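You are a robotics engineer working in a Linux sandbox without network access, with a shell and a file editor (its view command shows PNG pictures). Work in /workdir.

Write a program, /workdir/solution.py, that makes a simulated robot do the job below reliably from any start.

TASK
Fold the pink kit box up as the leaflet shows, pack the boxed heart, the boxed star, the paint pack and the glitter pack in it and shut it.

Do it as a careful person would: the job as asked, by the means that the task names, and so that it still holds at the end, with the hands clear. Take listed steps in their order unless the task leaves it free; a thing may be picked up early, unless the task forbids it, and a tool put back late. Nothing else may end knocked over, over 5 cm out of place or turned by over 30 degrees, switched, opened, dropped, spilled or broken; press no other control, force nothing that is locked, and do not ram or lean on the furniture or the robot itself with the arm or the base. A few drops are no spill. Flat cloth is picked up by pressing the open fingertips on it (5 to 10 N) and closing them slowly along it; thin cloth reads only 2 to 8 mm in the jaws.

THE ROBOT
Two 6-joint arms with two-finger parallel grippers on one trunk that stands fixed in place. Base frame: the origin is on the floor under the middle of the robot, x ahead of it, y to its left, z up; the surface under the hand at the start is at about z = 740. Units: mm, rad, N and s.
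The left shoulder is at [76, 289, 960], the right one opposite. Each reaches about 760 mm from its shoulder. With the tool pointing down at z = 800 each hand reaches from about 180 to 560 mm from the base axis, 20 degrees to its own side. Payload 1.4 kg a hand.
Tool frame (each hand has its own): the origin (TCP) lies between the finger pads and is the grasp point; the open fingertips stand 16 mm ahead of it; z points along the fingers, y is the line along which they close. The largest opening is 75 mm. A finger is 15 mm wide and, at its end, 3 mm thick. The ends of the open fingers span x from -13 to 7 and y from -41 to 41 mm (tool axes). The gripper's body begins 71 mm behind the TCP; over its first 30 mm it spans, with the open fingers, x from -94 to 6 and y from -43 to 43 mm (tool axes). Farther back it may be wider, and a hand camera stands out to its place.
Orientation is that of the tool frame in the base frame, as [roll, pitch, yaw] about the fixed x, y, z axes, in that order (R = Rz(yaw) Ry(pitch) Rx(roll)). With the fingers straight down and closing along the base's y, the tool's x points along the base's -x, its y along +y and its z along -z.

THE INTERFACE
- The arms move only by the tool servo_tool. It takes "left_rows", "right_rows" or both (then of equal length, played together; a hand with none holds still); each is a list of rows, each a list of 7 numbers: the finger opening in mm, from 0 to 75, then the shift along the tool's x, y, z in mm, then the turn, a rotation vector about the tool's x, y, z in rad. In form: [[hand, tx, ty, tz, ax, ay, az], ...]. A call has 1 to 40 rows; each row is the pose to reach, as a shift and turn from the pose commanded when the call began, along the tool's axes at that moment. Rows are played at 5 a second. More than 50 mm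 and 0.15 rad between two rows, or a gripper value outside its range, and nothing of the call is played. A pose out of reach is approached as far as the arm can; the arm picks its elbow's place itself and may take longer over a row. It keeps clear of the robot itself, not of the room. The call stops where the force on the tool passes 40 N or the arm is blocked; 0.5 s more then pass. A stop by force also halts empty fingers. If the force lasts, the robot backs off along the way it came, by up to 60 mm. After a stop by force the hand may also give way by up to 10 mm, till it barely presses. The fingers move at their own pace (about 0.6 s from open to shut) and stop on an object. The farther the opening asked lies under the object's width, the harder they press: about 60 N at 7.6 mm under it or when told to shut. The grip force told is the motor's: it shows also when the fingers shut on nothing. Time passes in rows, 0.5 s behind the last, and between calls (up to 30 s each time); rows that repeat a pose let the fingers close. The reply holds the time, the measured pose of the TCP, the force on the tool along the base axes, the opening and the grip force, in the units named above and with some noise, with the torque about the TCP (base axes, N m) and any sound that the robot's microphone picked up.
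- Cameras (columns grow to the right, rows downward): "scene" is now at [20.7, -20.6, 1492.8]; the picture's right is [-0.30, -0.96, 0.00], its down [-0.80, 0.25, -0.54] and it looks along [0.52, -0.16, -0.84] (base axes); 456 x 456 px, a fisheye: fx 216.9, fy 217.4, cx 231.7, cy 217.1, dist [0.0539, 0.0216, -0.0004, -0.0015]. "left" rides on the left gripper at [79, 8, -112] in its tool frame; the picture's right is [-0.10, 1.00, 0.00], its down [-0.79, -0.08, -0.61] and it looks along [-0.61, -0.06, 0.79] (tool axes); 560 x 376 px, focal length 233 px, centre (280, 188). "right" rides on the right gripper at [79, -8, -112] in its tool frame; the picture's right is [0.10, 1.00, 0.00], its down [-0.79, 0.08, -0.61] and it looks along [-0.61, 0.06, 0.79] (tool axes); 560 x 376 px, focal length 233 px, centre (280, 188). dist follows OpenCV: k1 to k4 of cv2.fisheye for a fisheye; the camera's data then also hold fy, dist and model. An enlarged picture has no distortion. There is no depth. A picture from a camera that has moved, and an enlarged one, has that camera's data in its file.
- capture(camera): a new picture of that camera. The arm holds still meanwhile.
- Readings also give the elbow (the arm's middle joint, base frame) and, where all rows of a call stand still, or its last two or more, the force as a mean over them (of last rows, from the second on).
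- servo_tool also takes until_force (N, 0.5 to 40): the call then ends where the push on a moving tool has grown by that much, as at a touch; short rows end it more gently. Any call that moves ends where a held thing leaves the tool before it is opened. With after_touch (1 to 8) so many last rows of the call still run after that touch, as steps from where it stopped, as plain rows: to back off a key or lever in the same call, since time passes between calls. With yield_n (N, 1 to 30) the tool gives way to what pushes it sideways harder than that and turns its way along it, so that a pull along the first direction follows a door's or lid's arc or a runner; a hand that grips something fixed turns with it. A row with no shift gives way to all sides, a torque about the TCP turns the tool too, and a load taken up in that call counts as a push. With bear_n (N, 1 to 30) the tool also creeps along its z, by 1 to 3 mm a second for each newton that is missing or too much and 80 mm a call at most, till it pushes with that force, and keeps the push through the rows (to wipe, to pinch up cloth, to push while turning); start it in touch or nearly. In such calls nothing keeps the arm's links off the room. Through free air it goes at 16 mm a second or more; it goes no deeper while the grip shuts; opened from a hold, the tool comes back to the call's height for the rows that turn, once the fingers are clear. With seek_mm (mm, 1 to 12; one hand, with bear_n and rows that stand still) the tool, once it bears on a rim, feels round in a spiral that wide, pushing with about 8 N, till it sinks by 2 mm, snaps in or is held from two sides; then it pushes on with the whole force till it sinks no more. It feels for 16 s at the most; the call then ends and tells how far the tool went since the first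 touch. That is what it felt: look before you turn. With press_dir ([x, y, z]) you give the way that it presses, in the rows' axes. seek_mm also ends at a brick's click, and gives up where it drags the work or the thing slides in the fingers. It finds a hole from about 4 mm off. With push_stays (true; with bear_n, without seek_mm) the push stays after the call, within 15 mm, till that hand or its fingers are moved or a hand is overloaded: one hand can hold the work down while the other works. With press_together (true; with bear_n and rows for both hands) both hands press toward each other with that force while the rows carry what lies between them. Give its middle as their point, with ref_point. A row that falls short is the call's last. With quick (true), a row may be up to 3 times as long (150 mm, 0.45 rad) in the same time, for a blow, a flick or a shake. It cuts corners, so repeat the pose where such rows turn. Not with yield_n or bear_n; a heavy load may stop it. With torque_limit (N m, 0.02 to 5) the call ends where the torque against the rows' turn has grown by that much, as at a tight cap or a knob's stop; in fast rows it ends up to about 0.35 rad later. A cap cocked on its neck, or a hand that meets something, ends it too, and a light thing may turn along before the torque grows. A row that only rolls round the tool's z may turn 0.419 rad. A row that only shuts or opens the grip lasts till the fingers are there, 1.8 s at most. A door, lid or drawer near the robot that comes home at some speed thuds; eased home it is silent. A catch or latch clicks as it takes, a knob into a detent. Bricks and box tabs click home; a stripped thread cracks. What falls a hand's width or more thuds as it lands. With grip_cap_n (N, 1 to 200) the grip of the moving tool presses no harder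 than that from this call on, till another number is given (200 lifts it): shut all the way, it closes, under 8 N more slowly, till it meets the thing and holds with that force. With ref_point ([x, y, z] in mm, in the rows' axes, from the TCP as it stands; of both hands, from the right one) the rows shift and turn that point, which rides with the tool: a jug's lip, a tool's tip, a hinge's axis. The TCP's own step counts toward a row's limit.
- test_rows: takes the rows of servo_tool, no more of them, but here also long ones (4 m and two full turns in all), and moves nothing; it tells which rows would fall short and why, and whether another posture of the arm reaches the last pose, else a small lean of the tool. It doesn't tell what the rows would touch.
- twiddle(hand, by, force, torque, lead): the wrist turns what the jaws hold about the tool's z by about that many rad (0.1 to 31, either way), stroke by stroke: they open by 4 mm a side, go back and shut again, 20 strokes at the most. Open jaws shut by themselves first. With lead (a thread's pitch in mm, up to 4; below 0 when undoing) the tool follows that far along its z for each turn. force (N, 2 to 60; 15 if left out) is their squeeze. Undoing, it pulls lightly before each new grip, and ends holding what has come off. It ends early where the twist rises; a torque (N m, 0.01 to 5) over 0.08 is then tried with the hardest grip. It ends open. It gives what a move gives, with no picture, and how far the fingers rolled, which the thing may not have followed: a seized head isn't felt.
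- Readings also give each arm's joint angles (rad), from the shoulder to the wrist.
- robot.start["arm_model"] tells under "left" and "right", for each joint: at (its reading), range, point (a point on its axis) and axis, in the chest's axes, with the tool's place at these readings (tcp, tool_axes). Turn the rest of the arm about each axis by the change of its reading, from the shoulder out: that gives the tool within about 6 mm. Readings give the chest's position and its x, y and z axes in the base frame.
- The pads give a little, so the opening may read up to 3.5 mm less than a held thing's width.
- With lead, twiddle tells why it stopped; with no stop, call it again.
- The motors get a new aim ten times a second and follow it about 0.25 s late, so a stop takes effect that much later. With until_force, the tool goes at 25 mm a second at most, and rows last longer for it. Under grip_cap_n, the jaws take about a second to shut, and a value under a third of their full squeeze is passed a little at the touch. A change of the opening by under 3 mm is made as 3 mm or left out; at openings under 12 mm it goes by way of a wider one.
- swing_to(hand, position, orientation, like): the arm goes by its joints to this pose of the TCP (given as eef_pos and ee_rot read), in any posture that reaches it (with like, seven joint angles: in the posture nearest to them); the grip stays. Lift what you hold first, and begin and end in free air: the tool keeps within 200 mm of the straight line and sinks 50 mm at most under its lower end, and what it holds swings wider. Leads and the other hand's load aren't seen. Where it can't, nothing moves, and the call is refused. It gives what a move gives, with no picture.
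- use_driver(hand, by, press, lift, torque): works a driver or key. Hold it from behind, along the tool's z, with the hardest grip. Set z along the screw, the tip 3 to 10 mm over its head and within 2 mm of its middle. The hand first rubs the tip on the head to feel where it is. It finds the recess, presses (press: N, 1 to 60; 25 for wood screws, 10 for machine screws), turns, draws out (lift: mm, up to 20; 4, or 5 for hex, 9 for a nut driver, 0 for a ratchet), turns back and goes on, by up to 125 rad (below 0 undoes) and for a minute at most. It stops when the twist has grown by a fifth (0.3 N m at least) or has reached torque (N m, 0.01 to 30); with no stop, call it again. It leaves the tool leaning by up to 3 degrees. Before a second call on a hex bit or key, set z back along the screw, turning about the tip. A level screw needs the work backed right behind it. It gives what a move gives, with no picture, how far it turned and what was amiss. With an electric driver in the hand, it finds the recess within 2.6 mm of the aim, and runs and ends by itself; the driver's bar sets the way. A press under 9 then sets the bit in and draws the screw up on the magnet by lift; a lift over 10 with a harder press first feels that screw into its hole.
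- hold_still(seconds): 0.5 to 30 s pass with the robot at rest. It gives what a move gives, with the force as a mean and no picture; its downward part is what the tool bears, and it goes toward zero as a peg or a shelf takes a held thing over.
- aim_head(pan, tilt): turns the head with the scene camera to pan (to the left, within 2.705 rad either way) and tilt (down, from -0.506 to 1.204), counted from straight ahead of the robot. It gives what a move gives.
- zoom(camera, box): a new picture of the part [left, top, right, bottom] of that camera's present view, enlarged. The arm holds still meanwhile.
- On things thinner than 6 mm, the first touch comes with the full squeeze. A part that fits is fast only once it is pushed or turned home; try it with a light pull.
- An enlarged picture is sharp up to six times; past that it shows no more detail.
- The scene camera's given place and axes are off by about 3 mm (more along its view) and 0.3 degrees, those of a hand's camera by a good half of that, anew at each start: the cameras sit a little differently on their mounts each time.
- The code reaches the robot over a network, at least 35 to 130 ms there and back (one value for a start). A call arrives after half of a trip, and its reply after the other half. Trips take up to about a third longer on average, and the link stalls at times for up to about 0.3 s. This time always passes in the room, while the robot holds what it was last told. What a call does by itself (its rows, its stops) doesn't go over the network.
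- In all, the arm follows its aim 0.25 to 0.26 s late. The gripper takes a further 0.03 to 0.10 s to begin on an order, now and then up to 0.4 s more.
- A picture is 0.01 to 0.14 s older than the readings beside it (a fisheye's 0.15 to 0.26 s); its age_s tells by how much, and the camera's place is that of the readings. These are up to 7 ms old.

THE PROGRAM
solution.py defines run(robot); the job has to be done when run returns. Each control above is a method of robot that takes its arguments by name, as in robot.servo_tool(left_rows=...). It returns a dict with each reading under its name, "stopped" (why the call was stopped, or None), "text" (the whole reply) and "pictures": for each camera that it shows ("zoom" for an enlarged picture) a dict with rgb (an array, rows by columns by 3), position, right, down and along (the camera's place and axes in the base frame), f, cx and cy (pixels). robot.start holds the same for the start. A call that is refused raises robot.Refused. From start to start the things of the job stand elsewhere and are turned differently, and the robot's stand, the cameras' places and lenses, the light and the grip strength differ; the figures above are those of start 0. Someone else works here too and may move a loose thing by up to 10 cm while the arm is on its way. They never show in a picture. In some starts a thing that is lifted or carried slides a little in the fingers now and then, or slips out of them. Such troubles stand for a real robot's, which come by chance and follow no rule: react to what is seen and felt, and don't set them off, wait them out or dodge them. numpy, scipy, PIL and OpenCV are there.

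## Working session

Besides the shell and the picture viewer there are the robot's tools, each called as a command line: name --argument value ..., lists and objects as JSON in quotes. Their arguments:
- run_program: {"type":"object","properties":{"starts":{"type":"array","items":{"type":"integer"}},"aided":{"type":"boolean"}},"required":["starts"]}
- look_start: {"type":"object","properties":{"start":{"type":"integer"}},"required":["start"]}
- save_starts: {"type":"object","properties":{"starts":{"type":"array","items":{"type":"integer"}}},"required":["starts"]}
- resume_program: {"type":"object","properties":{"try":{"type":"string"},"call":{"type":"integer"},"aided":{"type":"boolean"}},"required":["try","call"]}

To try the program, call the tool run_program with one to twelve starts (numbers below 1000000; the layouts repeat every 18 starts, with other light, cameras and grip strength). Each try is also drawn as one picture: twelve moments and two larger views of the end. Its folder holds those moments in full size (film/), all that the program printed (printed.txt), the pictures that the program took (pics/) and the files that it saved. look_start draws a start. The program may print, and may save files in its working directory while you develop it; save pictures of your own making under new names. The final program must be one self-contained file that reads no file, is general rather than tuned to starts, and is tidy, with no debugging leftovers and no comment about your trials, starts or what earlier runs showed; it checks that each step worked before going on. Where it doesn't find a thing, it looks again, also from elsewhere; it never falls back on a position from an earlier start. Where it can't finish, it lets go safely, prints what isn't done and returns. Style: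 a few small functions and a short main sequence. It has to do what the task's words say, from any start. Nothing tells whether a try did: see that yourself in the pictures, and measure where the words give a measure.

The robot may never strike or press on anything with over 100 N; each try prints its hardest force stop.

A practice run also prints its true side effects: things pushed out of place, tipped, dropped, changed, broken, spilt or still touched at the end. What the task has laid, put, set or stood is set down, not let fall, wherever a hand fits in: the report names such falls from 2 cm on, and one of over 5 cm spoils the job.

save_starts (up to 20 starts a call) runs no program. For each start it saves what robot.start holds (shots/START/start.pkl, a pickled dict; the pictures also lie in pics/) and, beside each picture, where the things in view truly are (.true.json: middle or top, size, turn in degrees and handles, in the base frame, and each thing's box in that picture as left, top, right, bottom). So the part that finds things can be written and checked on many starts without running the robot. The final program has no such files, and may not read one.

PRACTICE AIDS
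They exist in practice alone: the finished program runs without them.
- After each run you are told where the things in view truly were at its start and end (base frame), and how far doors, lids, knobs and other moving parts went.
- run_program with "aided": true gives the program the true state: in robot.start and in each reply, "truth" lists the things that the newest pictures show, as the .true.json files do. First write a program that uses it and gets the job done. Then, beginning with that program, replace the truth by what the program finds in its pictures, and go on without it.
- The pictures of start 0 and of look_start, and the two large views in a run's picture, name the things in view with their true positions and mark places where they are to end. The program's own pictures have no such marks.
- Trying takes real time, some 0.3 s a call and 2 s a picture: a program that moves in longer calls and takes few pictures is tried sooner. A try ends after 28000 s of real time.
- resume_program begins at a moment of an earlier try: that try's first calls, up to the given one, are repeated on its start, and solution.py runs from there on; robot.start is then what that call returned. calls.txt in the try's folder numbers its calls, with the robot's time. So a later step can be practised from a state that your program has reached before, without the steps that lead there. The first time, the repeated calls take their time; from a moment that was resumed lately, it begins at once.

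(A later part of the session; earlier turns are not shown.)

View /workdir/v/s.png

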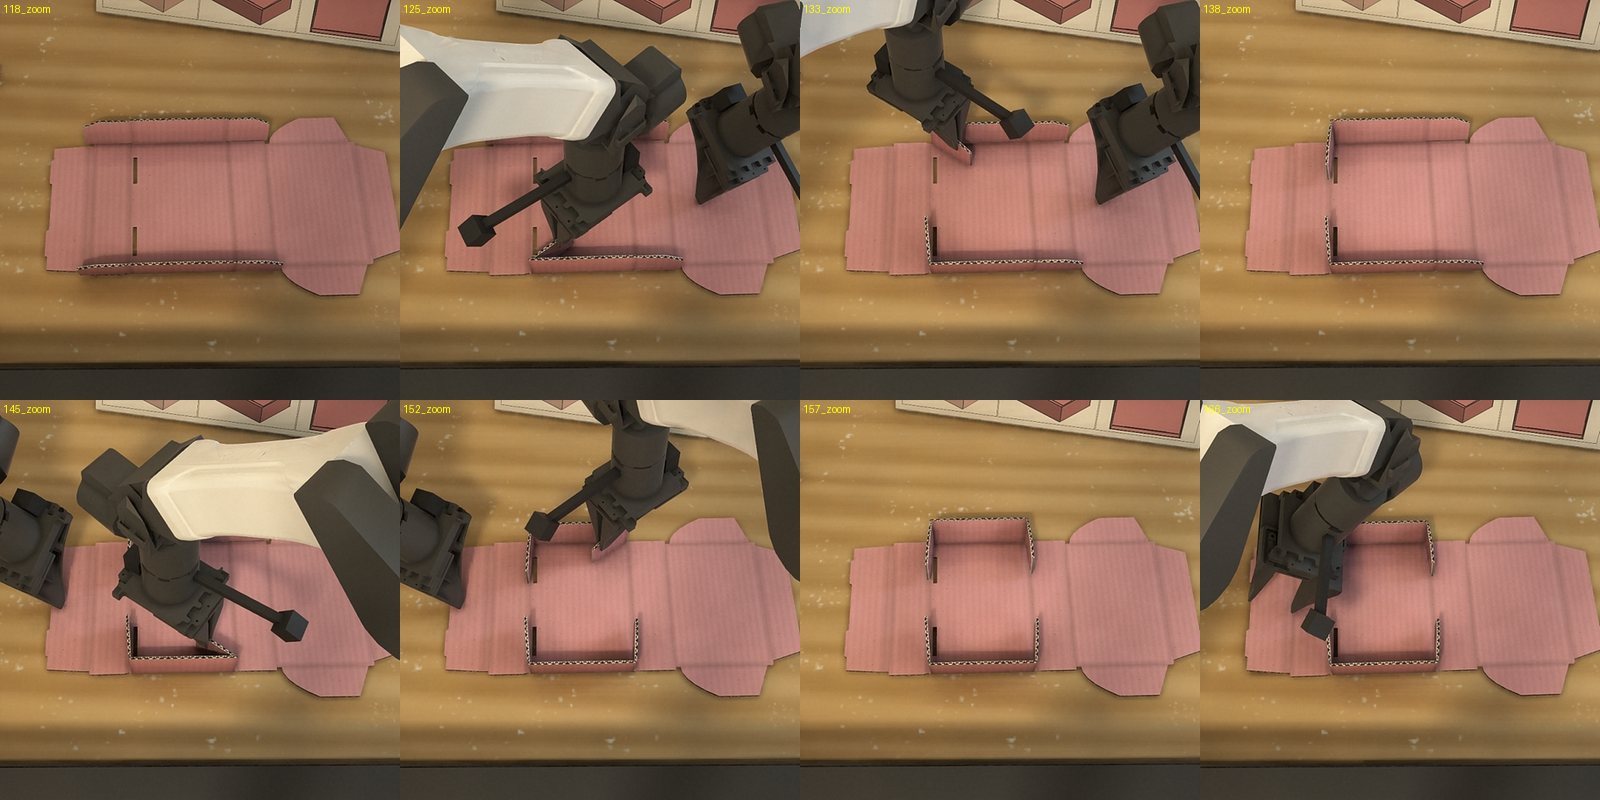

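```bash
cd /workdir && wc -l src/*.py && cat src/a_base.py src/b_move.py
```

```text
  131 src/a_base.py
  103 src/b_move.py
  146 src/c_see.py
   79 src/dev.py
  156 src/e_fold.py
   13 src/f_pack.py
  628 total
import re

import cv2
import numpy as np
from scipy.ndimage import map_coordinates
from scipy.spatial.transform import Rotation

TABLE = 740.0
CARD = 2.6
UP = np.array([0.0, 0.0, 1.0])
TIP = np.array([2.0, 0.0, 16.0])
JOINTS = [0, 1, 3, 4, 5, 6]
STIFF = np.array([72, 72, 72, 10, 10, 10.0])
SAG = np.radians([0, 0.07, 0.17, 0.6, 0.5, 0])
FREE = np.zeros(6)


class Failed(Exception):
    """A step that could not be done."""


def vec(*v):
    return np.array(v, float)


def unit(v):
    return np.asarray(v, float) / np.linalg.norm(v)


def turn(v):
    return cv2.Rodrigues(np.asarray(v, float))[0]


def rotvec(R):
    return Rotation.from_matrix(R).as_rotvec()


def cross(a, b):
    return np.array([a[1] * b[2] - a[2] * b[1], a[2] * b[0] - a[0] * b[2], a[0] * b[1] - a[1] * b[0]])


def shove(force, at=(0, 0, 0)):
    """A push: a force and its torque, when it acts so far from the middle of the fingertips."""
    return np.r_[force, cross(at, force)]


def attitude(yaw, lean=0.0, toward=0.0):
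    """Tool axes: fingers down and turned by yaw, then leant so that they point toward a bearing (degrees)."""
    t = np.radians(toward)
    tilt = turn(np.radians(lean) * vec(np.sin(t), -np.cos(t), 0))
    return tilt @ turn(np.radians(yaw) * UP) @ np.diag([-1.0, 1.0, -1.0])


class Arm:
    """One arm: its kinematics, the errors of its readings and the pose last commanded."""

    def __init__(self, start, side):
        model = start["arm_model"][side]
        chest = np.array(start["chest position"])
        self.side = side
        self.home = np.array(model["at"])[JOINTS]
        self.limits = np.array(model["range"])[JOINTS]
        self.points = np.array(model["point"])[JOINTS] + chest
        self.axes = [unit(a) for a in np.array(model["axis"])[JOINTS]]
        self.tcp = np.array(model["tcp"]) + chest
        self.tool = Rotation.from_matrix(np.array(model["tool_axes"]).T).as_matrix()
        self.errors = np.zeros(12)
        self.rest = vec(0, 0.8, 1.4, 0.9, 1.57, 0)
        self.read(start)
        self.resync()
        self.grip = min(75.0, self.opening)

    def read(self, reply):
        self.q = np.array(reply[self.side + "_joint angles"])[JOINTS]
        self.seen = (np.array(reply[self.side + "_eef_pos"]),
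                     Rotation.from_euler("xyz", reply[self.side + "_ee_rot"]).as_matrix())
        self.opening = reply[self.side + "_opening"]
        self.squeeze = reply[self.side + "_grip_force"]
        self.force = np.array(reply[self.side + "_force"])

    def resync(self):
        """Take the pose that was reached as the commanded one."""
        self.told, self.q_told, self.push = self.seen, self.q, FREE
        self.aim = self.where()

    def chain(self, q):
        """TCP, tool axes, joint points and joint axes at these joint angles."""
        R, t, points, axes = np.eye(3), np.zeros(3), [], []
        for axis, point, angle in zip(self.axes, self.points, q - self.home):
            points.append(R @ point + t)
            axes.append(R @ axis)
            Q = turn(axis * angle)
            t, R = t + R @ (point - Q @ point), R @ Q
        return R @ self.tcp + t, R @ self.tool, np.array(points), np.array(axes)

    def bent(self, q):
        """The chain as it truly stands, with gravity's sag and the calibrated errors."""
        p, R, P, A = self.chain(q)
        masses = [(1, 1.3, (P[1] + P[2]) / 2), (2, 1.0, (P[2] + P[3]) / 2), (3, 0.7, P[4]),
                  (5, 0.8, p + R @ vec(-44, 0, -90))]
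        load = [9.8e-3 * A[j] @ cross(UP, sum(m * (c - P[j]) for link, m, c in masses if link >= j))
                for j in range(6)]
        p, R, P, A = self.chain(q + self.errors[:6] + SAG * load)
        return p + self.errors[6:9], R, P + self.errors[6:9], A

    def where(self):
        """True place of the fingertips and true tool axes."""
        p, R = self.bent(self.q - SAG * STIFF * (self.q_told - self.q))[:2]
        return p + R @ TIP, R

    def pushing(self, q, push):
        """The joint angles to command so that the fingertips, held at q, give this push."""
        p, R, P, A = self.bent(q)
        torque = (np.cross(A, p + R @ TIP - P) @ push[:3] + A @ push[3:]) / 1000
        return np.clip(q + (1 / STIFF + SAG) * torque, self.limits[:, 0] + 0.02, self.limits[:, 1] - 0.02)

    def solve(self, tip, R, q):
        """Joint readings that truly give this pose, and the miss in mm and degrees: the tool's attitude gives way first."""
        low, high = self.limits[:, 0] + 0.04, self.limits[:, 1] - 0.04
        for _ in range(40):
            p, S, P, A = self.bent(q)
            p = p + S @ TIP
            miss = np.r_[tip - p, 15 * rotvec(R @ S.T)]
            J = np.vstack([np.cross(A, p - P).T, 15 * A.T])
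            for _ in range(3):
                step = np.linalg.solve(J.T @ J + 3 * np.eye(6), J.T @ miss)
                J[:, ((q <= low) & (step < 0)) | ((q >= high) & (step > 0))] = 0
            q = np.clip(q + step / max(1, np.abs(step).max() / 0.3), low, high)
            if np.abs(step).max() < 3e-4:
                break
        return q, np.linalg.norm(miss[:3]), np.degrees(np.linalg.norm(miss[3:]) / 15)


def between(a, b, step, swing=0.125):
    """Poses (tip, axes, opening, push) from a to b, in rows no longer than step."""
    w = rotvec(a[1].T @ b[1])
    n = int(max(1, np.ceil(np.linalg.norm(b[0] - a[0]) / step), np.ceil(np.linalg.norm(w) / swing),
                np.ceil(np.linalg.norm(b[3][:3] - a[3][:3]) / 4)))
    return [(a[0] + (b[0] - a[0]) * t, a[1] @ turn(w * t), b[2], a[3] + (b[3] - a[3]) * t)
            for t in np.arange(1, n + 1) / n]


class Rig:
    """The robot with its two calibrated arms."""

    def __init__(self, robot):
        self.robot = robot
        self.left, self.right = Arm(robot.start, "left"), Arm(robot.start, "right")
        self.arms = (self.left, self.right)
        self.heard = ""

    def path(self, arm, stops, step):
        """Rows (tip, axes, opening, push, joint angles) through the stops; None in a stop keeps the last value."""
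        last, poses = (*arm.aim, arm.grip, arm.push), []
        for stop in stops:
            if len(stop) == 3 and stop[0] is None and stop[1] is None:
                poses += [last] * 2
            poses += between(last, [old if new is None else new for old, new in zip(last, (*stop, None, None, None))], step)
            last = poses[-1]
        q, told, rows = arm.q, arm.q_told, []
        for tip, R, grip, push in poses:
            q, miss, askew = arm.solve(tip, R, q)
            if miss > 3 or askew > 45:
                raise Failed(f"the {arm.side} hand does not reach {tip.round()}")
            goal = arm.pushing(q, push)
            (p0, R0), (p1, R1) = arm.chain(told)[:2], arm.chain(goal)[:2]
            n = int(max(np.linalg.norm(p1 - p0) / 44, np.linalg.norm(rotvec(R0.T @ R1)) / 0.135)) + 1
            rows += [(tip, R, grip, push, told + (goal - told) * k / n) for k in range(1, n + 1)]
            told = goal
        return rows

    def send(self, paths, **options):
        call = {}
        for arm, rows in paths.items():
            p0, R0 = arm.told
            call[arm.side + "_rows"] = out = []
            for tip, R, grip, push, q in rows:
                p, S = arm.chain(q)[:2]
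                out.append([float(v) for v in (grip, *(R0.T @ (p - p0)), *rotvec(R0.T @ S))])
            arm.told, arm.q_told, arm.aim, arm.grip, arm.push = (p, S), q, (tip, R), grip, push
        reply = self.robot.servo_tool(**call, **options)
        self.heard += reply["text"]
        for arm in self.arms:
            arm.read(reply)
        return reply

    def play(self, paths, **options):
        """Plays the rows; where a jolt stops a hand that is meant to press, it presses again and goes on."""
        n, done, jolts, self.heard = max(map(len, paths.values())), 0, 0, ""
        paths = {arm: rows + rows[-1:] * (n - len(rows)) for arm, rows in paths.items()}
        while done < n:
            reply = self.send({arm: rows[done:done + 40] for arm, rows in paths.items()}, **options)
            if not reply["stopped"] and "out of reach" not in reply["text"]:
                done += 40
                continue
            jolt = re.search(r"row (\d+) \((\w+) hand\): the force", reply["stopped"] or "")
            done = max(0, min(n - 1, done + int(jolt[1]) - 2)) if jolt else done
            meant = {arm: paths[arm][done][:4] if arm in paths else (*arm.aim, arm.grip, arm.push) for arm in self.arms}
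            for arm in self.arms if reply["stopped"] else paths:
                arm.resync()
            jolts += 1
            if not jolt or jolts > 3 or not meant[getattr(self, jolt[2])][3].any():
                raise Failed("a move was stopped: " + (reply["stopped"] or "out of reach"))
            for arm in sorted(self.arms, key=paths.__contains__):
                self.send({arm: self.path(arm, [meant[arm]], 10)})

    def go(self, arm, *stops, step=35, **options):
        self.play({arm: self.path(arm, stops, step)}, **options)

    def both(self, stops, step=35):
        self.play({arm: self.path(arm, way, step) for arm, way in stops.items()})


def strain(arm, poses):
    """How far, in degrees, the tool's attitude has to give way along these poses."""
    q, worst = arm.rest, 0
    for tip, R, *_ in poses:
        q, miss, askew = arm.solve(tip, R, q)
        worst = max(worst, askew + 10 * miss)
    return worst


def bearing(v):
    return np.degrees(np.arctan2(v[1], v[0]))


def wrap(angle, period=360):
    return (angle + period / 2) % period - period / 2


def heading(arm, point, yaw):
    """Of the two yaws that close the fingers along the same line, the one that suits the wrist."""
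    ahead = bearing(point - arm.points[0])
    return ahead + wrap(yaw - ahead, 180)
```

```bash
cd /workdir && cat src/e_fold.py src/f_pack.py src/dev.py e1.py e3.py build.py
```

```text
class Crease:
    """A crease of the flat blank: a point on it, the way its flap lies and the flap's length."""

    def __init__(self, box, x, y, way, length):
        self.point, self.length = box.at(x, y, CARD / 2), length
        self.bearing = np.degrees(box.yaw) + way
        self.out = turn(np.radians(self.bearing) * UP)[:, 0]

    def axes(self, angle):
        a = np.radians(angle)
        return np.cos(a) * self.out + np.sin(a) * UP, np.cos(a) * UP - np.sin(a) * self.out

    def at(self, angle, radius, under=0.0):
        along, normal = self.axes(angle)
        return self.point + radius * along - under * normal

    def force(self, angle, size):
        return shove(size * self.axes(angle)[1])

    def angle(self, p):
        return np.degrees(np.arctan2(p[2] - self.point[2], (p - self.point) @ self.out))

    def tool(self, arm, lean, tilt=0):
        """Fingers closing across the crease, leant outward by lean and along the crease by tilt."""
        yaw = heading(arm, self.point, self.bearing + 90)
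        return attitude(yaw, lean, self.bearing) @ turn(vec(0, -np.radians(tilt), 0))


def pin(rig, arm, point, force=14, lean=30):
    """Holds the card down with the shut fingertips, the hand leaning back to its own side."""
    s = 1 if arm is rig.right else -1
    R = attitude(s * 30, lean, s * 80)
    rig.go(arm, (point + 80 * UP, R, 0, FREE))
    rig.go(arm, (point,), (None, None, None, shove(-force * UP)), step=18)


def pry(rig, arm, crease, rise=45, press=23, squeeze=11):
    """One fingertip pins the card behind the crease; the other's pad takes the flap's edge and rolls it up."""
    def straddle(roll, opening, ask, push):
        half = (opening / 2 + 1.5) * crease.axes(roll)[0]
        return foot + half, crease.tool(arm, roll, tilt), ask, shove(-push * UP, -half * (roll > -2))

    def rolling():
        for a in range(0, rise + 1, 3):
            d = crease.at(a, crease.length) - foot
            opening = np.linalg.norm(d) - 1.5
            yield straddle(np.degrees(np.arcsin(unit(d)[2])), opening, opening - 9, press)

    behind = min(24, 69 - crease.length)
    foot, span = crease.at(0, -behind, -CARD / 2), behind + crease.length - 1.5
    for tilt in (0, 10, 20, 30):
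        if strain(arm, list(rolling())[::5]) < 1:
            break
    tip, R = straddle(-3, span + 7, 0, 0)[:2]
    rig.go(arm, (tip + 70 * UP, R, span + 7, FREE), (tip + 10 * UP,), grip_cap_n=squeeze)
    rig.go(arm, (tip, R, None, shove(-8 * UP)), (None, None, span), (None,), step=5)
    seat = arm.opening
    rig.go(arm, (None, None, None, shove(-press * UP)), (None, None, span - 8), (None,), (None,))
    bite = arm.opening
    way = list(rolling())
    rig.go(arm, *way)
    held = arm.squeeze > 4 and arm.opening > way[-1][2] - 4
    print('pry tilt', tilt, 'span', span, seat, bite, 'end', round(way[-1][2] + 9, 1), arm.opening, arm.squeeze, arm.force[2], held)
    rig.go(arm, (None, None, 75), (None, None, None, FREE), (arm.aim[0] + 50 * UP,), grip_cap_n=200)
    return held


def lay_over(rig, arm, crease, upto, lean, torque, hold=15):
    """Pushes a pried flap up by its edge, lays it over and keeps it there till the crease has set."""
    def pushing(angle):
        now = np.interp(angle, [70, 150], [lean, min(lean, 10)])
        face, depth = max(angle, 73 - now), np.interp(angle, [15, 60], [0.2, 0.3]) * crease.length
        along, normal = crease.axes(face)
        way = max(angle, face - 12)
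        lever = crease.length * np.cos(np.radians(way - angle)) if angle < face else crease.length - depth
        return (crease.at(angle, crease.length) - depth * along - 4 * normal, crease.tool(arm, -now), 0,
                shove((torque / lever + 1) * crease.axes(way)[1]))

    R = crease.tool(arm, -lean)
    rig.go(arm, (crease.at(0, crease.length + 16, -70), R, 0, FREE))
    rig.go(arm, (crease.at(0, crease.length + 14, -3),), step=15)
    rig.go(arm, (pushing(15)[0],), *map(pushing, range(20, upto + 1, 8)), pushing(upto), step=8)
    tell(arm, rig.box, 'angle %.0f' % crease.angle(arm.where()[0])); snap(rig, 'over')
    rig.robot.hold_still(seconds=hold)
    rig.go(arm, *[(crease.at(a, 0.75 * crease.length, 4), None, 0, FREE) for a in range(upto - 20, 60, -20)],
           (crease.at(65, crease.length + 25, 10),), step=15)


def carry(rig, arm, box, side, goal):
    """Takes the box by a standing side and slides it to the goal."""
    grip = vec(side * 88, 0, 26)
    yaw = heading(arm, box.at(*grip), np.degrees(box.yaw) + 90) - np.degrees(box.yaw)
    middle, swing = vec(0, 49, 0), np.radians(wrap(np.degrees(goal.yaw - box.yaw)))
    a, b = box.at(*middle), goal.at(*middle)
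    way = []
    for t in np.linspace(0, 1, 11):
        now = box.yaw + swing * t
        centre = a + (b - a) * t - vec(25 * np.sin(np.pi * t ** 0.5), 0, 0)
        way.append((centre + turn(now * UP) @ (grip - middle), attitude(yaw + np.degrees(now))))
    print('carry', strain(arm, way))
    tip, R = way[0]
    rig.go(arm, (tip + 70 * UP + box.R @ vec(side * 4, 0, 0), R, 45, FREE))
    rig.go(arm, (tip + box.R @ vec(side * 4, 0, 0),), (tip, R, 20), (None, None, 0), step=15, grip_cap_n=30)
    print(arm.opening)
    rig.go(arm, *way, step=15)
    rig.go(arm, (None, None, 35), (None,), (arm.aim[0] + 70 * UP,), grip_cap_n=200)


def fold_ear(rig, arm, box, sx, sy, upto=145, hold=10):
    """Takes a standing ear by its faces and swings it in, well past square."""
    def along(angle):
        return box.R @ vec(-sx * np.sin(np.radians(angle)), sy * np.cos(np.radians(angle)), 0)

    def swung(angle, opening, height=29, out=0):
        tip = box.at(sx * (86.5 + out), sy * 58.5, height) + 40 * along(angle)
        ahead = bearing(tip - arm.points[0])
        return tip, attitude(np.clip(midway + sx * sy * (angle - 75), ahead - 108, ahead + 108)), opening, FREE

    midway = heading(arm, box.at(sx * 86.5, sy * 58.5, 0), bearing(along(75)))
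    rig.go(arm, swung(0, 44, 85, 5), grip_cap_n=12)
    rig.go(arm, swung(0, 44, 29, 5), swung(10, 20, out=2), swung(20, 12), (None, None, 0), step=15)
    grip = arm.opening
    rig.go(arm, *[swung(a, 0) for a in range(35, upto + 1, 10)])
    tell(arm, box, 'ear %.1f' % grip); snap(rig, 'swung')
    rig.robot.hold_still(seconds=hold)
    rig.go(arm, *[swung(a, 0) for a in range(upto - 15, 84, -15)], (None, None, 30), swung(85, 30, 85), grip_cap_n=200)


def roll_front(rig, arm, box):
    """Raises the front wall and rolls its inner wall over the ears, one finger leading and the other backing."""
    front, top = Crease(box, 0, -61.5, -90, 94.5), Crease(box, 0, -58, -90, 42.5)
    top.point = box.at(0, -58, 46.5)

    def rolling(angle):
        lean = np.interp(angle, [120, 140, 200, 255], [30, 20, 20, 0])
        lead, across = top.at(angle, 28, 3), -top.axes(-lean)[0]
        back = np.interp(angle, [115, 140, 160, 185, 270], [-45, -88, -88, -63, -61])
        opening = max(0, (box.local(lead)[1] - 1.5 - back) / np.cos(np.radians(lean)))
        half = (opening / 2 + 1.5) * across
        force = 8 * top.axes(angle)[1] if angle < 185 else 8 * np.cos(np.radians(angle)) * UP
        return lead - half, front.tool(arm, -lean), opening, shove(force, half)

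    R = front.tool(arm, -35)
    rig.go(arm, (front.at(0, 110, -70), R, 0, FREE))
    rig.go(arm, (front.at(0, 108, -3),), step=15)
    rig.go(arm, (front.at(0, 87, -3),), *[(front.at(a, np.interp(a, [8, 40], [85, 77]), 3), R, 0, front.force(a + 20, 4))
                                        for a in range(8, 101, 8)], step=10)
    tell(arm, box, 'up'); snap(rig, 'up')
    for lo, hi in ((120, 160), (165, 190), (195, 230), (235, 270)):
        rig.go(arm, *map(rolling, range(lo, hi + 1, 5)), step=8)
        tell(arm, box, 'a%d' % hi); snap(rig)
    rig.go(arm, (None, None, 0), grip_cap_n=40)
    print(arm.opening, arm.squeeze); snap(rig, 'pinched')
    rig.go(arm, (None, None, 30), (arm.aim[0] + 70 * UP,), grip_cap_n=200)


ITEMS = {"boxed heart": (56, 46), "boxed star": (56, 46), "paint pack": (75, 26), "glitter pack": (40, 26)}


def move_item(rig, arm, name, item, goal):
    yaw = heading(arm, item.origin, np.degrees(item.yaw))
    rig.go(arm, (item.at(0, 0, 90), attitude(yaw), 75, FREE))
    rig.go(arm, (item.at(0, 0, 5),), (None, None, 0), step=20, grip_cap_n=20)
    print(name, arm.opening)
    R = attitude(heading(arm, goal.origin, np.degrees(goal.yaw)))
    rig.go(arm, (item.at(0, 0, 80),), (goal.at(0, 0, 80), R))
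    rig.go(arm, (goal.at(0, 0, 6),), (None, None, ITEMS[name][1] + 12), (goal.at(0, 0, 90),), step=20, grip_cap_n=200)


# ---------------------------------------------------------------- dev only
import pickle, base64, traceback, zlib
np.set_printoptions(precision=1, suppress=True, linewidth=170)
class Rec:
    def __init__(s,robot,n0=0):
        s.r=robot; s.start=robot.start; s.Refused=robot.Refused; s.log=[('start',{},robot.start)]; s.n=n0; s.truth={}; s.cps={}; s.fresh=set(); s.note(robot.start)
    def note(s,r):
        if r.get('truth'): s.fresh={t['name'].replace('pink kit box ','') for t in r['truth']}
        for t in r.get('truth') or []: s.truth[t['name'].replace('pink kit box ','')]=t
    def __getattr__(s,n):
        f=getattr(s.r,n)
        def call(**k):
            r=f(**k); s.n+=1; s.log.append((n,k,r)); s.note(r); r['told']={a.side:a.q_told for a in s.rig.arms}; r['n']=s.n
            if n=='servo_tool':
                x=[l for l in r['text'].split('\n') if not l.startswith(('left_','right_','chest','head','time')) and 'joints allow' not in l and 'stops so far' not in l]
                if x: print('  [%d]'%s.n,' | '.join(x)[:260])
            return r
        return call
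    def save(s):
        pickle.dump(s.log,open('log.pkl','wb')); pickle.dump(s.cps,open('cps.pkl','wb'))
SHORT={'left side':'LS','right side':'RS','left front ear':'LF','right front ear':'RF','left back ear':'LB','right back ear':'RB','front wall':'FW','wall top':'WT','inner wall':'IW','back wall':'BW','lid':'LID','left lid wing':'LW','right lid wing':'RW','lid flap':'FL'}
def true_box(rig):
    t=rig.robot.truth['pink kit box']; y=np.radians(t['yaw']); ys=[y]
    for n,v in rig.robot.truth.items():
        if n in('front wall','back wall','left side','right side') and n in rig.robot.fresh:
            a=np.arctan2(v['axis'][1],v['axis'][0]); ys.append(y+(a-y+np.pi/4)%(np.pi/2)-np.pi/4)
    return Frame(t['centre'][0],t['centre'][1],np.mean(ys))
def snap(rig,label='',size=120,cam=None):
    b=true_box(rig); st=rig.scene
    c=(b.at(0,20,20)-st['position']); c=np.array([c@st['right'],c@st['down'],c@st['along']]); th=np.arctan2(np.hypot(*c[:2]),c[2]); u=vec(st['cx'],st['cy'])+st['f']*th*unit(c[:2])
    r=rig.robot.zoom(camera='scene',box=[float(u[0]-size/2),float(u[1]-size/2),float(u[0]+size/2),float(u[1]+size/2)])
    if cam: rig.robot.capture(camera=cam)
    rig.box=true_box(rig)
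    seen={t['name'].replace('pink kit box ','') for t in r.get('truth') or []}
    T=rig.robot.truth; t=T['pink kit box']
    print('%d %s: box %s %.0f t%.0f |'%(rig.robot.n,label,vec(*t['centre']).astype(int),t['yaw'],t['tilt']),' '.join('%s%s%.0f'%(v,'=' if k in seen else '~',T[k]['now']) for k,v in SHORT.items() if k in T and abs(T[k]['now'])>1))
def tell(arm,box,label=''):
    print('  ',label,arm.side[0],'aim',box.local(arm.aim[0]),'is',box.local(arm.where()[0]),'F',arm.force@box.R,'o',arm.opening)
def checkpoint(rig,name):
    d={k:v for k,v in rig.__dict__.items() if k!='robot'}
    rig.robot.cps[name]=(rig.robot.n,rig.robot.truth.copy(),pickle.dumps(plain(d)))
def plain(o,memo=None):
    memo={} if memo is None else memo
    if id(o) in memo: return memo[id(o)]
    if type(o).__name__ in('Arm','Frame','View'):
        memo[id(o)]=r={'__c':type(o).__name__}; r.update({k:plain(v,memo) for k,v in o.__dict__.items()}); return r
    if isinstance(o,dict): return {k:plain(v,memo) for k,v in o.items() if not(isinstance(k,str) and k=='rgb')}
    if isinstance(o,(list,tuple)): return type(o)(plain(v,memo) for v in o)
    return o
def unplain(o,memo):
    if id(o) in memo: return memo[id(o)]
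    if isinstance(o,dict) and '__c' in o:
        memo[id(o)]=r=object.__new__(globals()[o['__c']]); r.__dict__.update({k:unplain(v,memo) for k,v in o.items() if k!='__c'}); return r
    if isinstance(o,dict): return {k:unplain(v,memo) for k,v in o.items()}
    if isinstance(o,(list,tuple)): return type(o)(unplain(v,memo) for v in o)
    return o
def run(robot):
    if RESUME:
        n,truth,d=pickle.loads(base64.b64decode(RESUME)); robot=Rec(robot,n); robot.truth={**truth,**robot.truth}
        rig=object.__new__(Rig); rig.__dict__.update(unplain(pickle.loads(d),{})); rig.robot=robot
    else:
        robot=Rec(robot); rig=Rig(robot)
    robot.rig=rig
    for a in rig.arms: a.rest=vec(0, 0.8, 1.4, 0.9, 1.57, 0)
    for a in rig.arms:
        if len(a.__dict__.get('push',[]))!=6: a.push=FREE
    try: experiment(rig)
    except Exception: print('\n'.join(l[:150] for l in traceback.format_exc().split('\n') if l.startswith('  File') or not l.startswith(' '))[-500:]); snap(rig,'error')
    finally:
        robot.save(); print('cps',{k:v[0] for k,v in robot.cps.items()})
def now(rig,*names):
    rig.robot.capture(camera='scene'); return [rig.robot.truth[n]['now'] for n in names]
def park(rig,label='park'):
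    rig.both({a:[(vec(*a.aim[0][:2],max(a.aim[0][2],840)),None,None,FREE),(vec(330,s*330,900),attitude(0))] for a,s in zip(rig.arms,(1,-1))}); snap(rig,label)
def true_items(rig):
    rig.robot.capture(camera='scene'); T=rig.robot.truth
    return {n:Frame(*T[n]['centre'][:2],np.radians(T[n]['yaw'])) for n in ITEMS}
def prep(rig):
    L,R=rig.arms
    rig.both({L:[(vec(330,330,950),attitude(0),0)],R:[(vec(330,-330,950),attitude(0),0)]})
    rig.robot.aim_head(pan=0.0,tilt=1.1); rig.scene=rig.robot.capture(camera='scene')['pictures']['scene']
    rig.box=true_box(rig)
    for a,s in((R,-1),(L,1)):
        calibrate(rig,a,rig.box); rig.go(a,(vec(330,s*280,900),attitude(0),0))
    checkpoint(rig,'cal')
def experiment(rig):
    if not RESUME: prep(rig)
    L,R=rig.arms; b=rig.box
    RL=attitude(-45,30,-90); RR=attitude(0,35,90)
    rig.both({L:[(b.at(-30,0,40),RL)],R:[(b.at(145,0,30),RR)]})
    tell(L,b);tell(R,b)
    for z in(10,5,2,0,-2,-4,-6):
        rig.both({L:[(b.at(-30,0,z),)],R:[(b.at(145,0,z),)]},step=10); tell(L,b);tell(R,b)
    checkpoint(rig,'down')
    rig.go(R,(b.at(145,0,-1),))
    for x,z in((135,-1),(131,-1),(128,-1),(126,4),(123,9),(115,9)):
        rig.go(R,(b.at(x,0,z),),step=3); tell(R,b); snap(rig)
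    def arc(a,r=30,off=5): 
        a=np.radians(a); return b.at(86.5+r*np.cos(a)+off*np.sin(a),0,1.3+r*np.sin(a)-off*np.cos(a))
    for a in(60,90,120,140):
        rig.go(R,*[(arc(x),) for x in range(40,a+1,10)],step=8); tell(R,b); snap(rig,'to %d'%a)
        rig.go(R,*[(arc(x),) for x in range(a-10,29,-10)],(b.at(120,0,9),),step=8); snap(rig,'rel')
    rig.robot.hold_still(seconds=20); snap(rig,'later')
def experiment(rig):
    L,R=rig.arms
    for arm,other,sy in((L,R,-1),(R,L,1)):
        b=rig.box
        pin(rig,other,b.at(0,-sy*140,CARD))
        for sx in(1,-1): fold_ear(rig,arm,b,sx,sy)
        park(rig)
    checkpoint(rig,'ears')
    pry(rig,L,Crease(rig.box,0,-110,-90,46)); park(rig,'pried'); checkpoint(rig,'fpried')
    pin(rig,R,rig.box.at(0,20,CARD),20,35)
    roll_front(rig,L,rig.box); park(rig); checkpoint(rig,'front')
"""build.py exp.py [run checkpoint] -> solution.py (dev build)"""
import sys,glob,pickle,base64
s=''.join(open(f).read() for f in sorted(glob.glob('src/?_*.py')))+open('src/dev.py').read()+open(sys.argv[1]).read()
res=None
if len(sys.argv)>2:
    cp=pickle.load(open(glob.glob(f'runs/{sys.argv[2]}*/cps.pkl')[0],'rb'))[sys.argv[3]]; res=base64.b64encode(pickle.dumps(cp)).decode(); print('resume at call',cp[0])
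s+=f'\nRESUME={res!r}\n'
compile(s,'solution.py','exec'); open('solution.py','w').write(s)
```

```bash
cd /workdir && cat src/c_see.py lib.py sheet.py lg.py; ls; ls runs 2>/dev/null | tail -5
```

```text
BLANK = [[(0, 257.5), (65, 257.5), (77.5, 221), (82.5, 221), (83, 214), (118.5, 200.5), (118.5, 154),
          (104.5, 128.5), (96, 119.5), (89, 115.5)],
         [(90, 111.5), (119, 111.5), (129.5, 91.5), (129.5, 59), (131.5, 58.5), (131.5, -58.5), (129.5, -59),
          (129.5, -97), (119, -116), (90, -116)],
         [(83.2, -116), (81, -156), (65.5, -156), (63, -159.3), (33, -159.3), (30, -156), (0, -156)]]


class Frame:
    """The box's place on the table: x to its right side, y toward its lid, z up from the table."""

    def __init__(self, x, y, yaw):
        self.origin, self.yaw, self.R = vec(x, y, TABLE), yaw, turn(yaw * UP)

    def at(self, *p):
        return self.origin + self.R @ vec(*p)

    def local(self, p):
        return (p - self.origin) @ self.R


class View:
    """A picture with its camera."""

    def __init__(self, picture):
        self.rgb = picture["rgb"]
        self.eye = np.array(picture["position"], float)
        self.R = Rotation.from_matrix(np.array([picture[k] for k in ("right", "down", "along")]).T).as_matrix()
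        self.f, self.centre = picture["f"], vec(picture["cx"], picture["cy"]) - 0.5
        log = np.log(cv2.GaussianBlur(self.rgb.astype(np.float32), (0, 0), 0.8) + 8)
        self.pink = log[..., 0] + log[..., 2] - 2 * log[..., 1]

    def project(self, points):
        c = (points - self.eye) @ self.R
        return self.centre + self.f * c[..., :2] / np.maximum(c[..., 2:], 1)


def blank_outline(box):
    points, normals = [], []
    for line in BLANK:
        for a, b in zip(np.array(line), np.array(line[1:])):
            n, d = int(np.linalg.norm(b - a) // 6), unit(b - a)
            for k in range(n):
                x, y = a + (b - a) * (k + 0.5) / n
                for s in (1, -1):
                    points.append(box.at(s * x, y, CARD))
                    normals.append(box.R @ vec(-s * d[1], d[0], 0))
    return np.array(points), np.array(normals)


def edge_offsets(view, u, n, reach):
    """How far along each normal the picture turns from pink to wood, and whether it does."""
    s = np.arange(-reach - 2, reach + 2.01, 0.5)
    q = u[:, None] + s[None, :, None] * n[:, None]
    v = map_coordinates(view.pink, [q[..., 1], q[..., 0]], order=1, cval=np.nan)
    s, rows = s[4:-4], np.arange(len(u))
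    step = np.nan_to_num(np.where((v[:, :-8] > 0.15) & (v[:, 8:] < -0.1), v[:, :-8] - v[:, 8:], 0))
    slope = np.nan_to_num(v[:, 2:-6] - v[:, 6:-2]) * (step > 0)
    k = np.argmax(slope * (1 - 0.3 * np.abs(s) / reach), 1)
    w = np.maximum(slope - 0.5 * slope[rows, k][:, None], 0) * (np.abs(s - s[k][:, None]) <= 2)
    return (w * s).sum(1) / (w.sum(1) + 1e-9), step[rows, k] > 0.35


def locate_camera(view, box):
    """Moves the view's camera till the flat blank's outline fits; gives the fit's information matrix."""
    points, normals = blank_outline(box)
    eye0, R0 = view.eye, view.R
    prior = np.diag([1 / 10 ** 2] * 3 + [1 / 60 ** 2] * 3)
    for reach in (35, 30, 25, 18, 12, 8, 5, 4, 3, 3):
        u = view.project(points)
        t = view.project(points + np.cross(UP, normals)) - u
        n = np.c_[t[:, 1], -t[:, 0]] / (np.linalg.norm(t, axis=1)[:, None] + 1e-9)
        n *= np.sign(np.sum(n * (view.project(points + normals) - u), 1))[:, None]
        d, good = edge_offsets(view, u, n, reach)
        if good.sum() < 30:
            return None
        moves = [np.broadcast_to(e, points.shape) for e in np.eye(3)]
        moves += [np.cross(e * 1e-3, points - view.eye) for e in np.eye(3)]
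        J = np.array([np.sum((view.project(points - m) - u) * n, 1) for m in moves]).T[good]
        d, x, sofar = d[good], np.zeros(6), np.r_[view.eye - eye0, 1e3 * rotvec(view.R @ R0.T)]
        for _ in range(10):
            w = 1 / ((reach / 5) ** 2 + (d - J @ x) ** 2)
            info = J.T @ (J * w[:, None]) + prior
            x = np.linalg.solve(info, J.T @ (w * d) - prior @ sofar)
        view.eye, view.R = view.eye + x[:3], turn(x[3:] * 1e-3) @ view.R
    return info if np.median(np.abs(d - J @ x)) < 0.5 else None


def hand_view(rig, arm):
    """A picture of the hand's camera, placed by the calibrated arm."""
    view = View(rig.robot.capture(camera=arm.side)["pictures"][arm.side])
    p0, R0 = arm.seen
    view.mount = R0.T @ (view.eye - p0), R0.T @ view.R
    view.q = arm.q
    view.eye, view.R = camera_pose(arm, view)
    return view


def camera_pose(arm, view):
    p, R = arm.bent(view.q)[:2]
    return p + R @ (view.mount[0] + arm.errors[9:]), R @ view.mount[1]


def fit_errors(arm, fits):
    """Joint offsets, base shift and camera shift that explain where the hand's camera truly was."""
    spread = np.r_[np.radians([0.5, 1, 1, 2, 2, 4]), 8, 8, 8, 1.7, 1.7, 1.7]

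    def misses():
        out = []
        for view, info in fits:
            eye, R = camera_pose(arm, view)
            noise = np.linalg.inv(info) + np.diag([0.7 ** 2] * 3 + [3.0 ** 2] * 3)
            out.append(np.linalg.solve(np.linalg.cholesky(noise), np.r_[view.eye - eye, 1e3 * rotvec(view.R @ R.T)]))
        return np.concatenate(out + [arm.errors / spread])

    for _ in range(3):
        r, base, J = misses(), arm.errors, []
        for e in np.diag(spread * 0.01):
            arm.errors = base + e
            J.append((misses() - r) / 0.01)
        arm.errors = base - spread * np.linalg.lstsq(np.array(J).T, r, rcond=None)[0]
    p, R = arm.bent(arm.q_told)[:2]
    arm.aim = p + R @ TIP, R
    return np.sqrt(np.mean(misses() ** 2))


def calibrate(rig, arm, box):
    s = 1 if arm is rig.right else -1
    fits = []
    for yaw, lean, toward, height in ((20, 10, 180, 150), (-20, 25, 90, 110), (45, 35, 45, 100), (90, 20, 130, 110),
                                      (130, 30, 90, 90), (60, 0, 0, 80), (0, 25, -20, 110)):
        R = attitude(s * yaw, lean, s * toward)
        sight, eye = R @ unit([-0.3, 0, 0.95]), R @ vec(77, 0, -128)
        tip = box.at(0, 20, 0) - sight * (height + eye[2]) / -sight[2] - eye
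        try:
            rig.go(arm, (tip, R, 0))
        except Failed as e:
            print(e)
            continue
        view = hand_view(rig, arm)
        info = locate_camera(view, box)
        if info is not None:
            fits.append((view, info))
            rms = fit_errors(arm, fits)
    print(arm.side, len(fits), round(rms, 2), np.degrees(arm.errors[:6]).round(1), arm.errors[6:].round(1))
import glob,pickle
for f in sorted(glob.glob('/workdir/src/?_*.py')): exec(compile(open(f).read(),f,'exec'))
np.set_printoptions(precision=1, suppress=True, linewidth=170)
def start(s): return pickle.load(open(f'/workdir/shots/{s}/start.pkl','rb'))
def log(r): return pickle.load(open(glob.glob(f'/workdir/runs/{r}*/log.pkl')[0],'rb'))
"""sheet.py run [first last] [cols] [px] -> v/s.png of the program's pictures"""
import sys,glob,os
from PIL import Image,ImageDraw
d=glob.glob(f'runs/{sys.argv[1]}*')[0]; a=[int(x) for x in sys.argv[2:]]+[None]*4
fs=[f for f in sorted(glob.glob(d+'/pics/*.png')) if (a[0] or 1)<=int(os.path.basename(f).split('_')[0])<=(a[1] or 9999)]
c=a[2] or 4; px=a[3] or 400
W=Image.new('RGB',(c*px,-(-len(fs)//c)*px))
for i,f in enumerate(fs):
    im=Image.open(f).convert('RGB'); im=im.resize((px,px*im.height//im.width),Image.LANCZOS); ImageDraw.Draw(im).text((3,3),os.path.basename(f)[:-4],fill='yellow'); W.paste(im,(i%c*px,i//c*px))
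W.save('v/s.png'); print(len(fs))
import pickle,numpy as np,sys,glob
L=pickle.load(open(glob.glob(f'runs/{sys.argv[1]}*/log.pkl')[0],'rb'))
a,b=int(sys.argv[2]),int(sys.argv[3])
for n,k,r in L[1:]:
    if n=='servo_tool' and a<=r['n']<=b:
        for s in('left','right'):
            if s+'_rows' in k: print(r['n'],s[0],r['time_s'],len(k[s+'_rows']),round(k[s+'_rows'][-1][0],1),r[s+'_opening'],r[s+'_grip_force'],r[s+'_force'],r[s+'_ft_torque'],np.degrees(r[s+'_ee_rot']).round(1))
an.py
build.py
cal.pkl
cal0.py
cal1.py
e1.py
e2.py
e3.py
kin.py
lg.py
lib.py
lib0.py
pics
rec.py
rect.py
runs
sheet.py
shots
solution.py
src
start0
top.py
v
018_start8
019_start8
020_start8
021_start8
022_start8
```

```bash
cd /workdir && python3 sheet.py 022 110 140 4 400; python3 lg.py 022 118 140; ls runs/022_start8 runs/022_start8/film; ls start0/pics
```

```text
4
118 r 366.0 17 30.0 30.4 0.0 [-1.7, -0.3, -1.2] [0.02, -0.04, 0.02] [ 179.8    0.5 -168. ]
119 l 368.8 10 0.0 0.0 42.0 [-2.1, -0.1, -1.2] [-0.03, -0.03, -0.02] [-177.7    1.8 -177.6]
119 r 368.8 10 30.0 30.4 0.1 [-0.5, 1.1, 0.0] [-0.01, -0.02, -0.06] [-179.6    0.7 -174. ]
121 l 371.5 9 74.5 74.0 0.0 [0.4, 0.9, 1.1] [0.09, 0.05, -0.04] [-173.8    1.  -176.4]
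122 l 372.6 6 67.5 74.0 0.0 [0.0, -0.2, 0.6] [0.01, -0.04, 0.0] [-174.4    0.5 -176. ]
123 r 373.5 1 30.0 30.4 0.0 [2.0, 0.0, 0.3] [-0.01, 0.01, -0.02] [-179.6    0.4 -173.9]
124 l 374.6 2 74.5 74.0 0.1 [-0.7, 0.5, 9.9] [0.36, 0.04, 0.03] [-174.9    0.7 -175.9]
125 l 376.5 5 67.5 68.5 1.5 [0.1, 1.1, 9.9] [0.14, 0.04, -0.01] [-174.9    0.7 -176.1]
126 l 383.7 9 59.5 64.4 10.0 [0.7, -0.6, 26.3] [0.15, 0.15, -0.02] [-175.2    0.5 -176.2]
127 l 388.4 16 53.2 51.7 0.1 [-0.1, 0.2, 3.0] [-0.18, -0.2, -0.11] [ 1.495e+02 -1.000e-01 -1.770e+02]
runs/022_start8:
calls.txt
cps.pkl
film
film.png
log.pkl
pics
printed.txt
solution.py

runs/022_start8/film:
00_41s.png
01_63s.png
02_77s.png
03_101s.png
04_122s.png
05_137s.png
06_171s.png
07_193s.png
08_247s.png
09_300s.png
10_340s.png
11_389s.png
000_left.json
000_left.png
000_right.json
000_right.png
000_scene.json
000_scene.png
```

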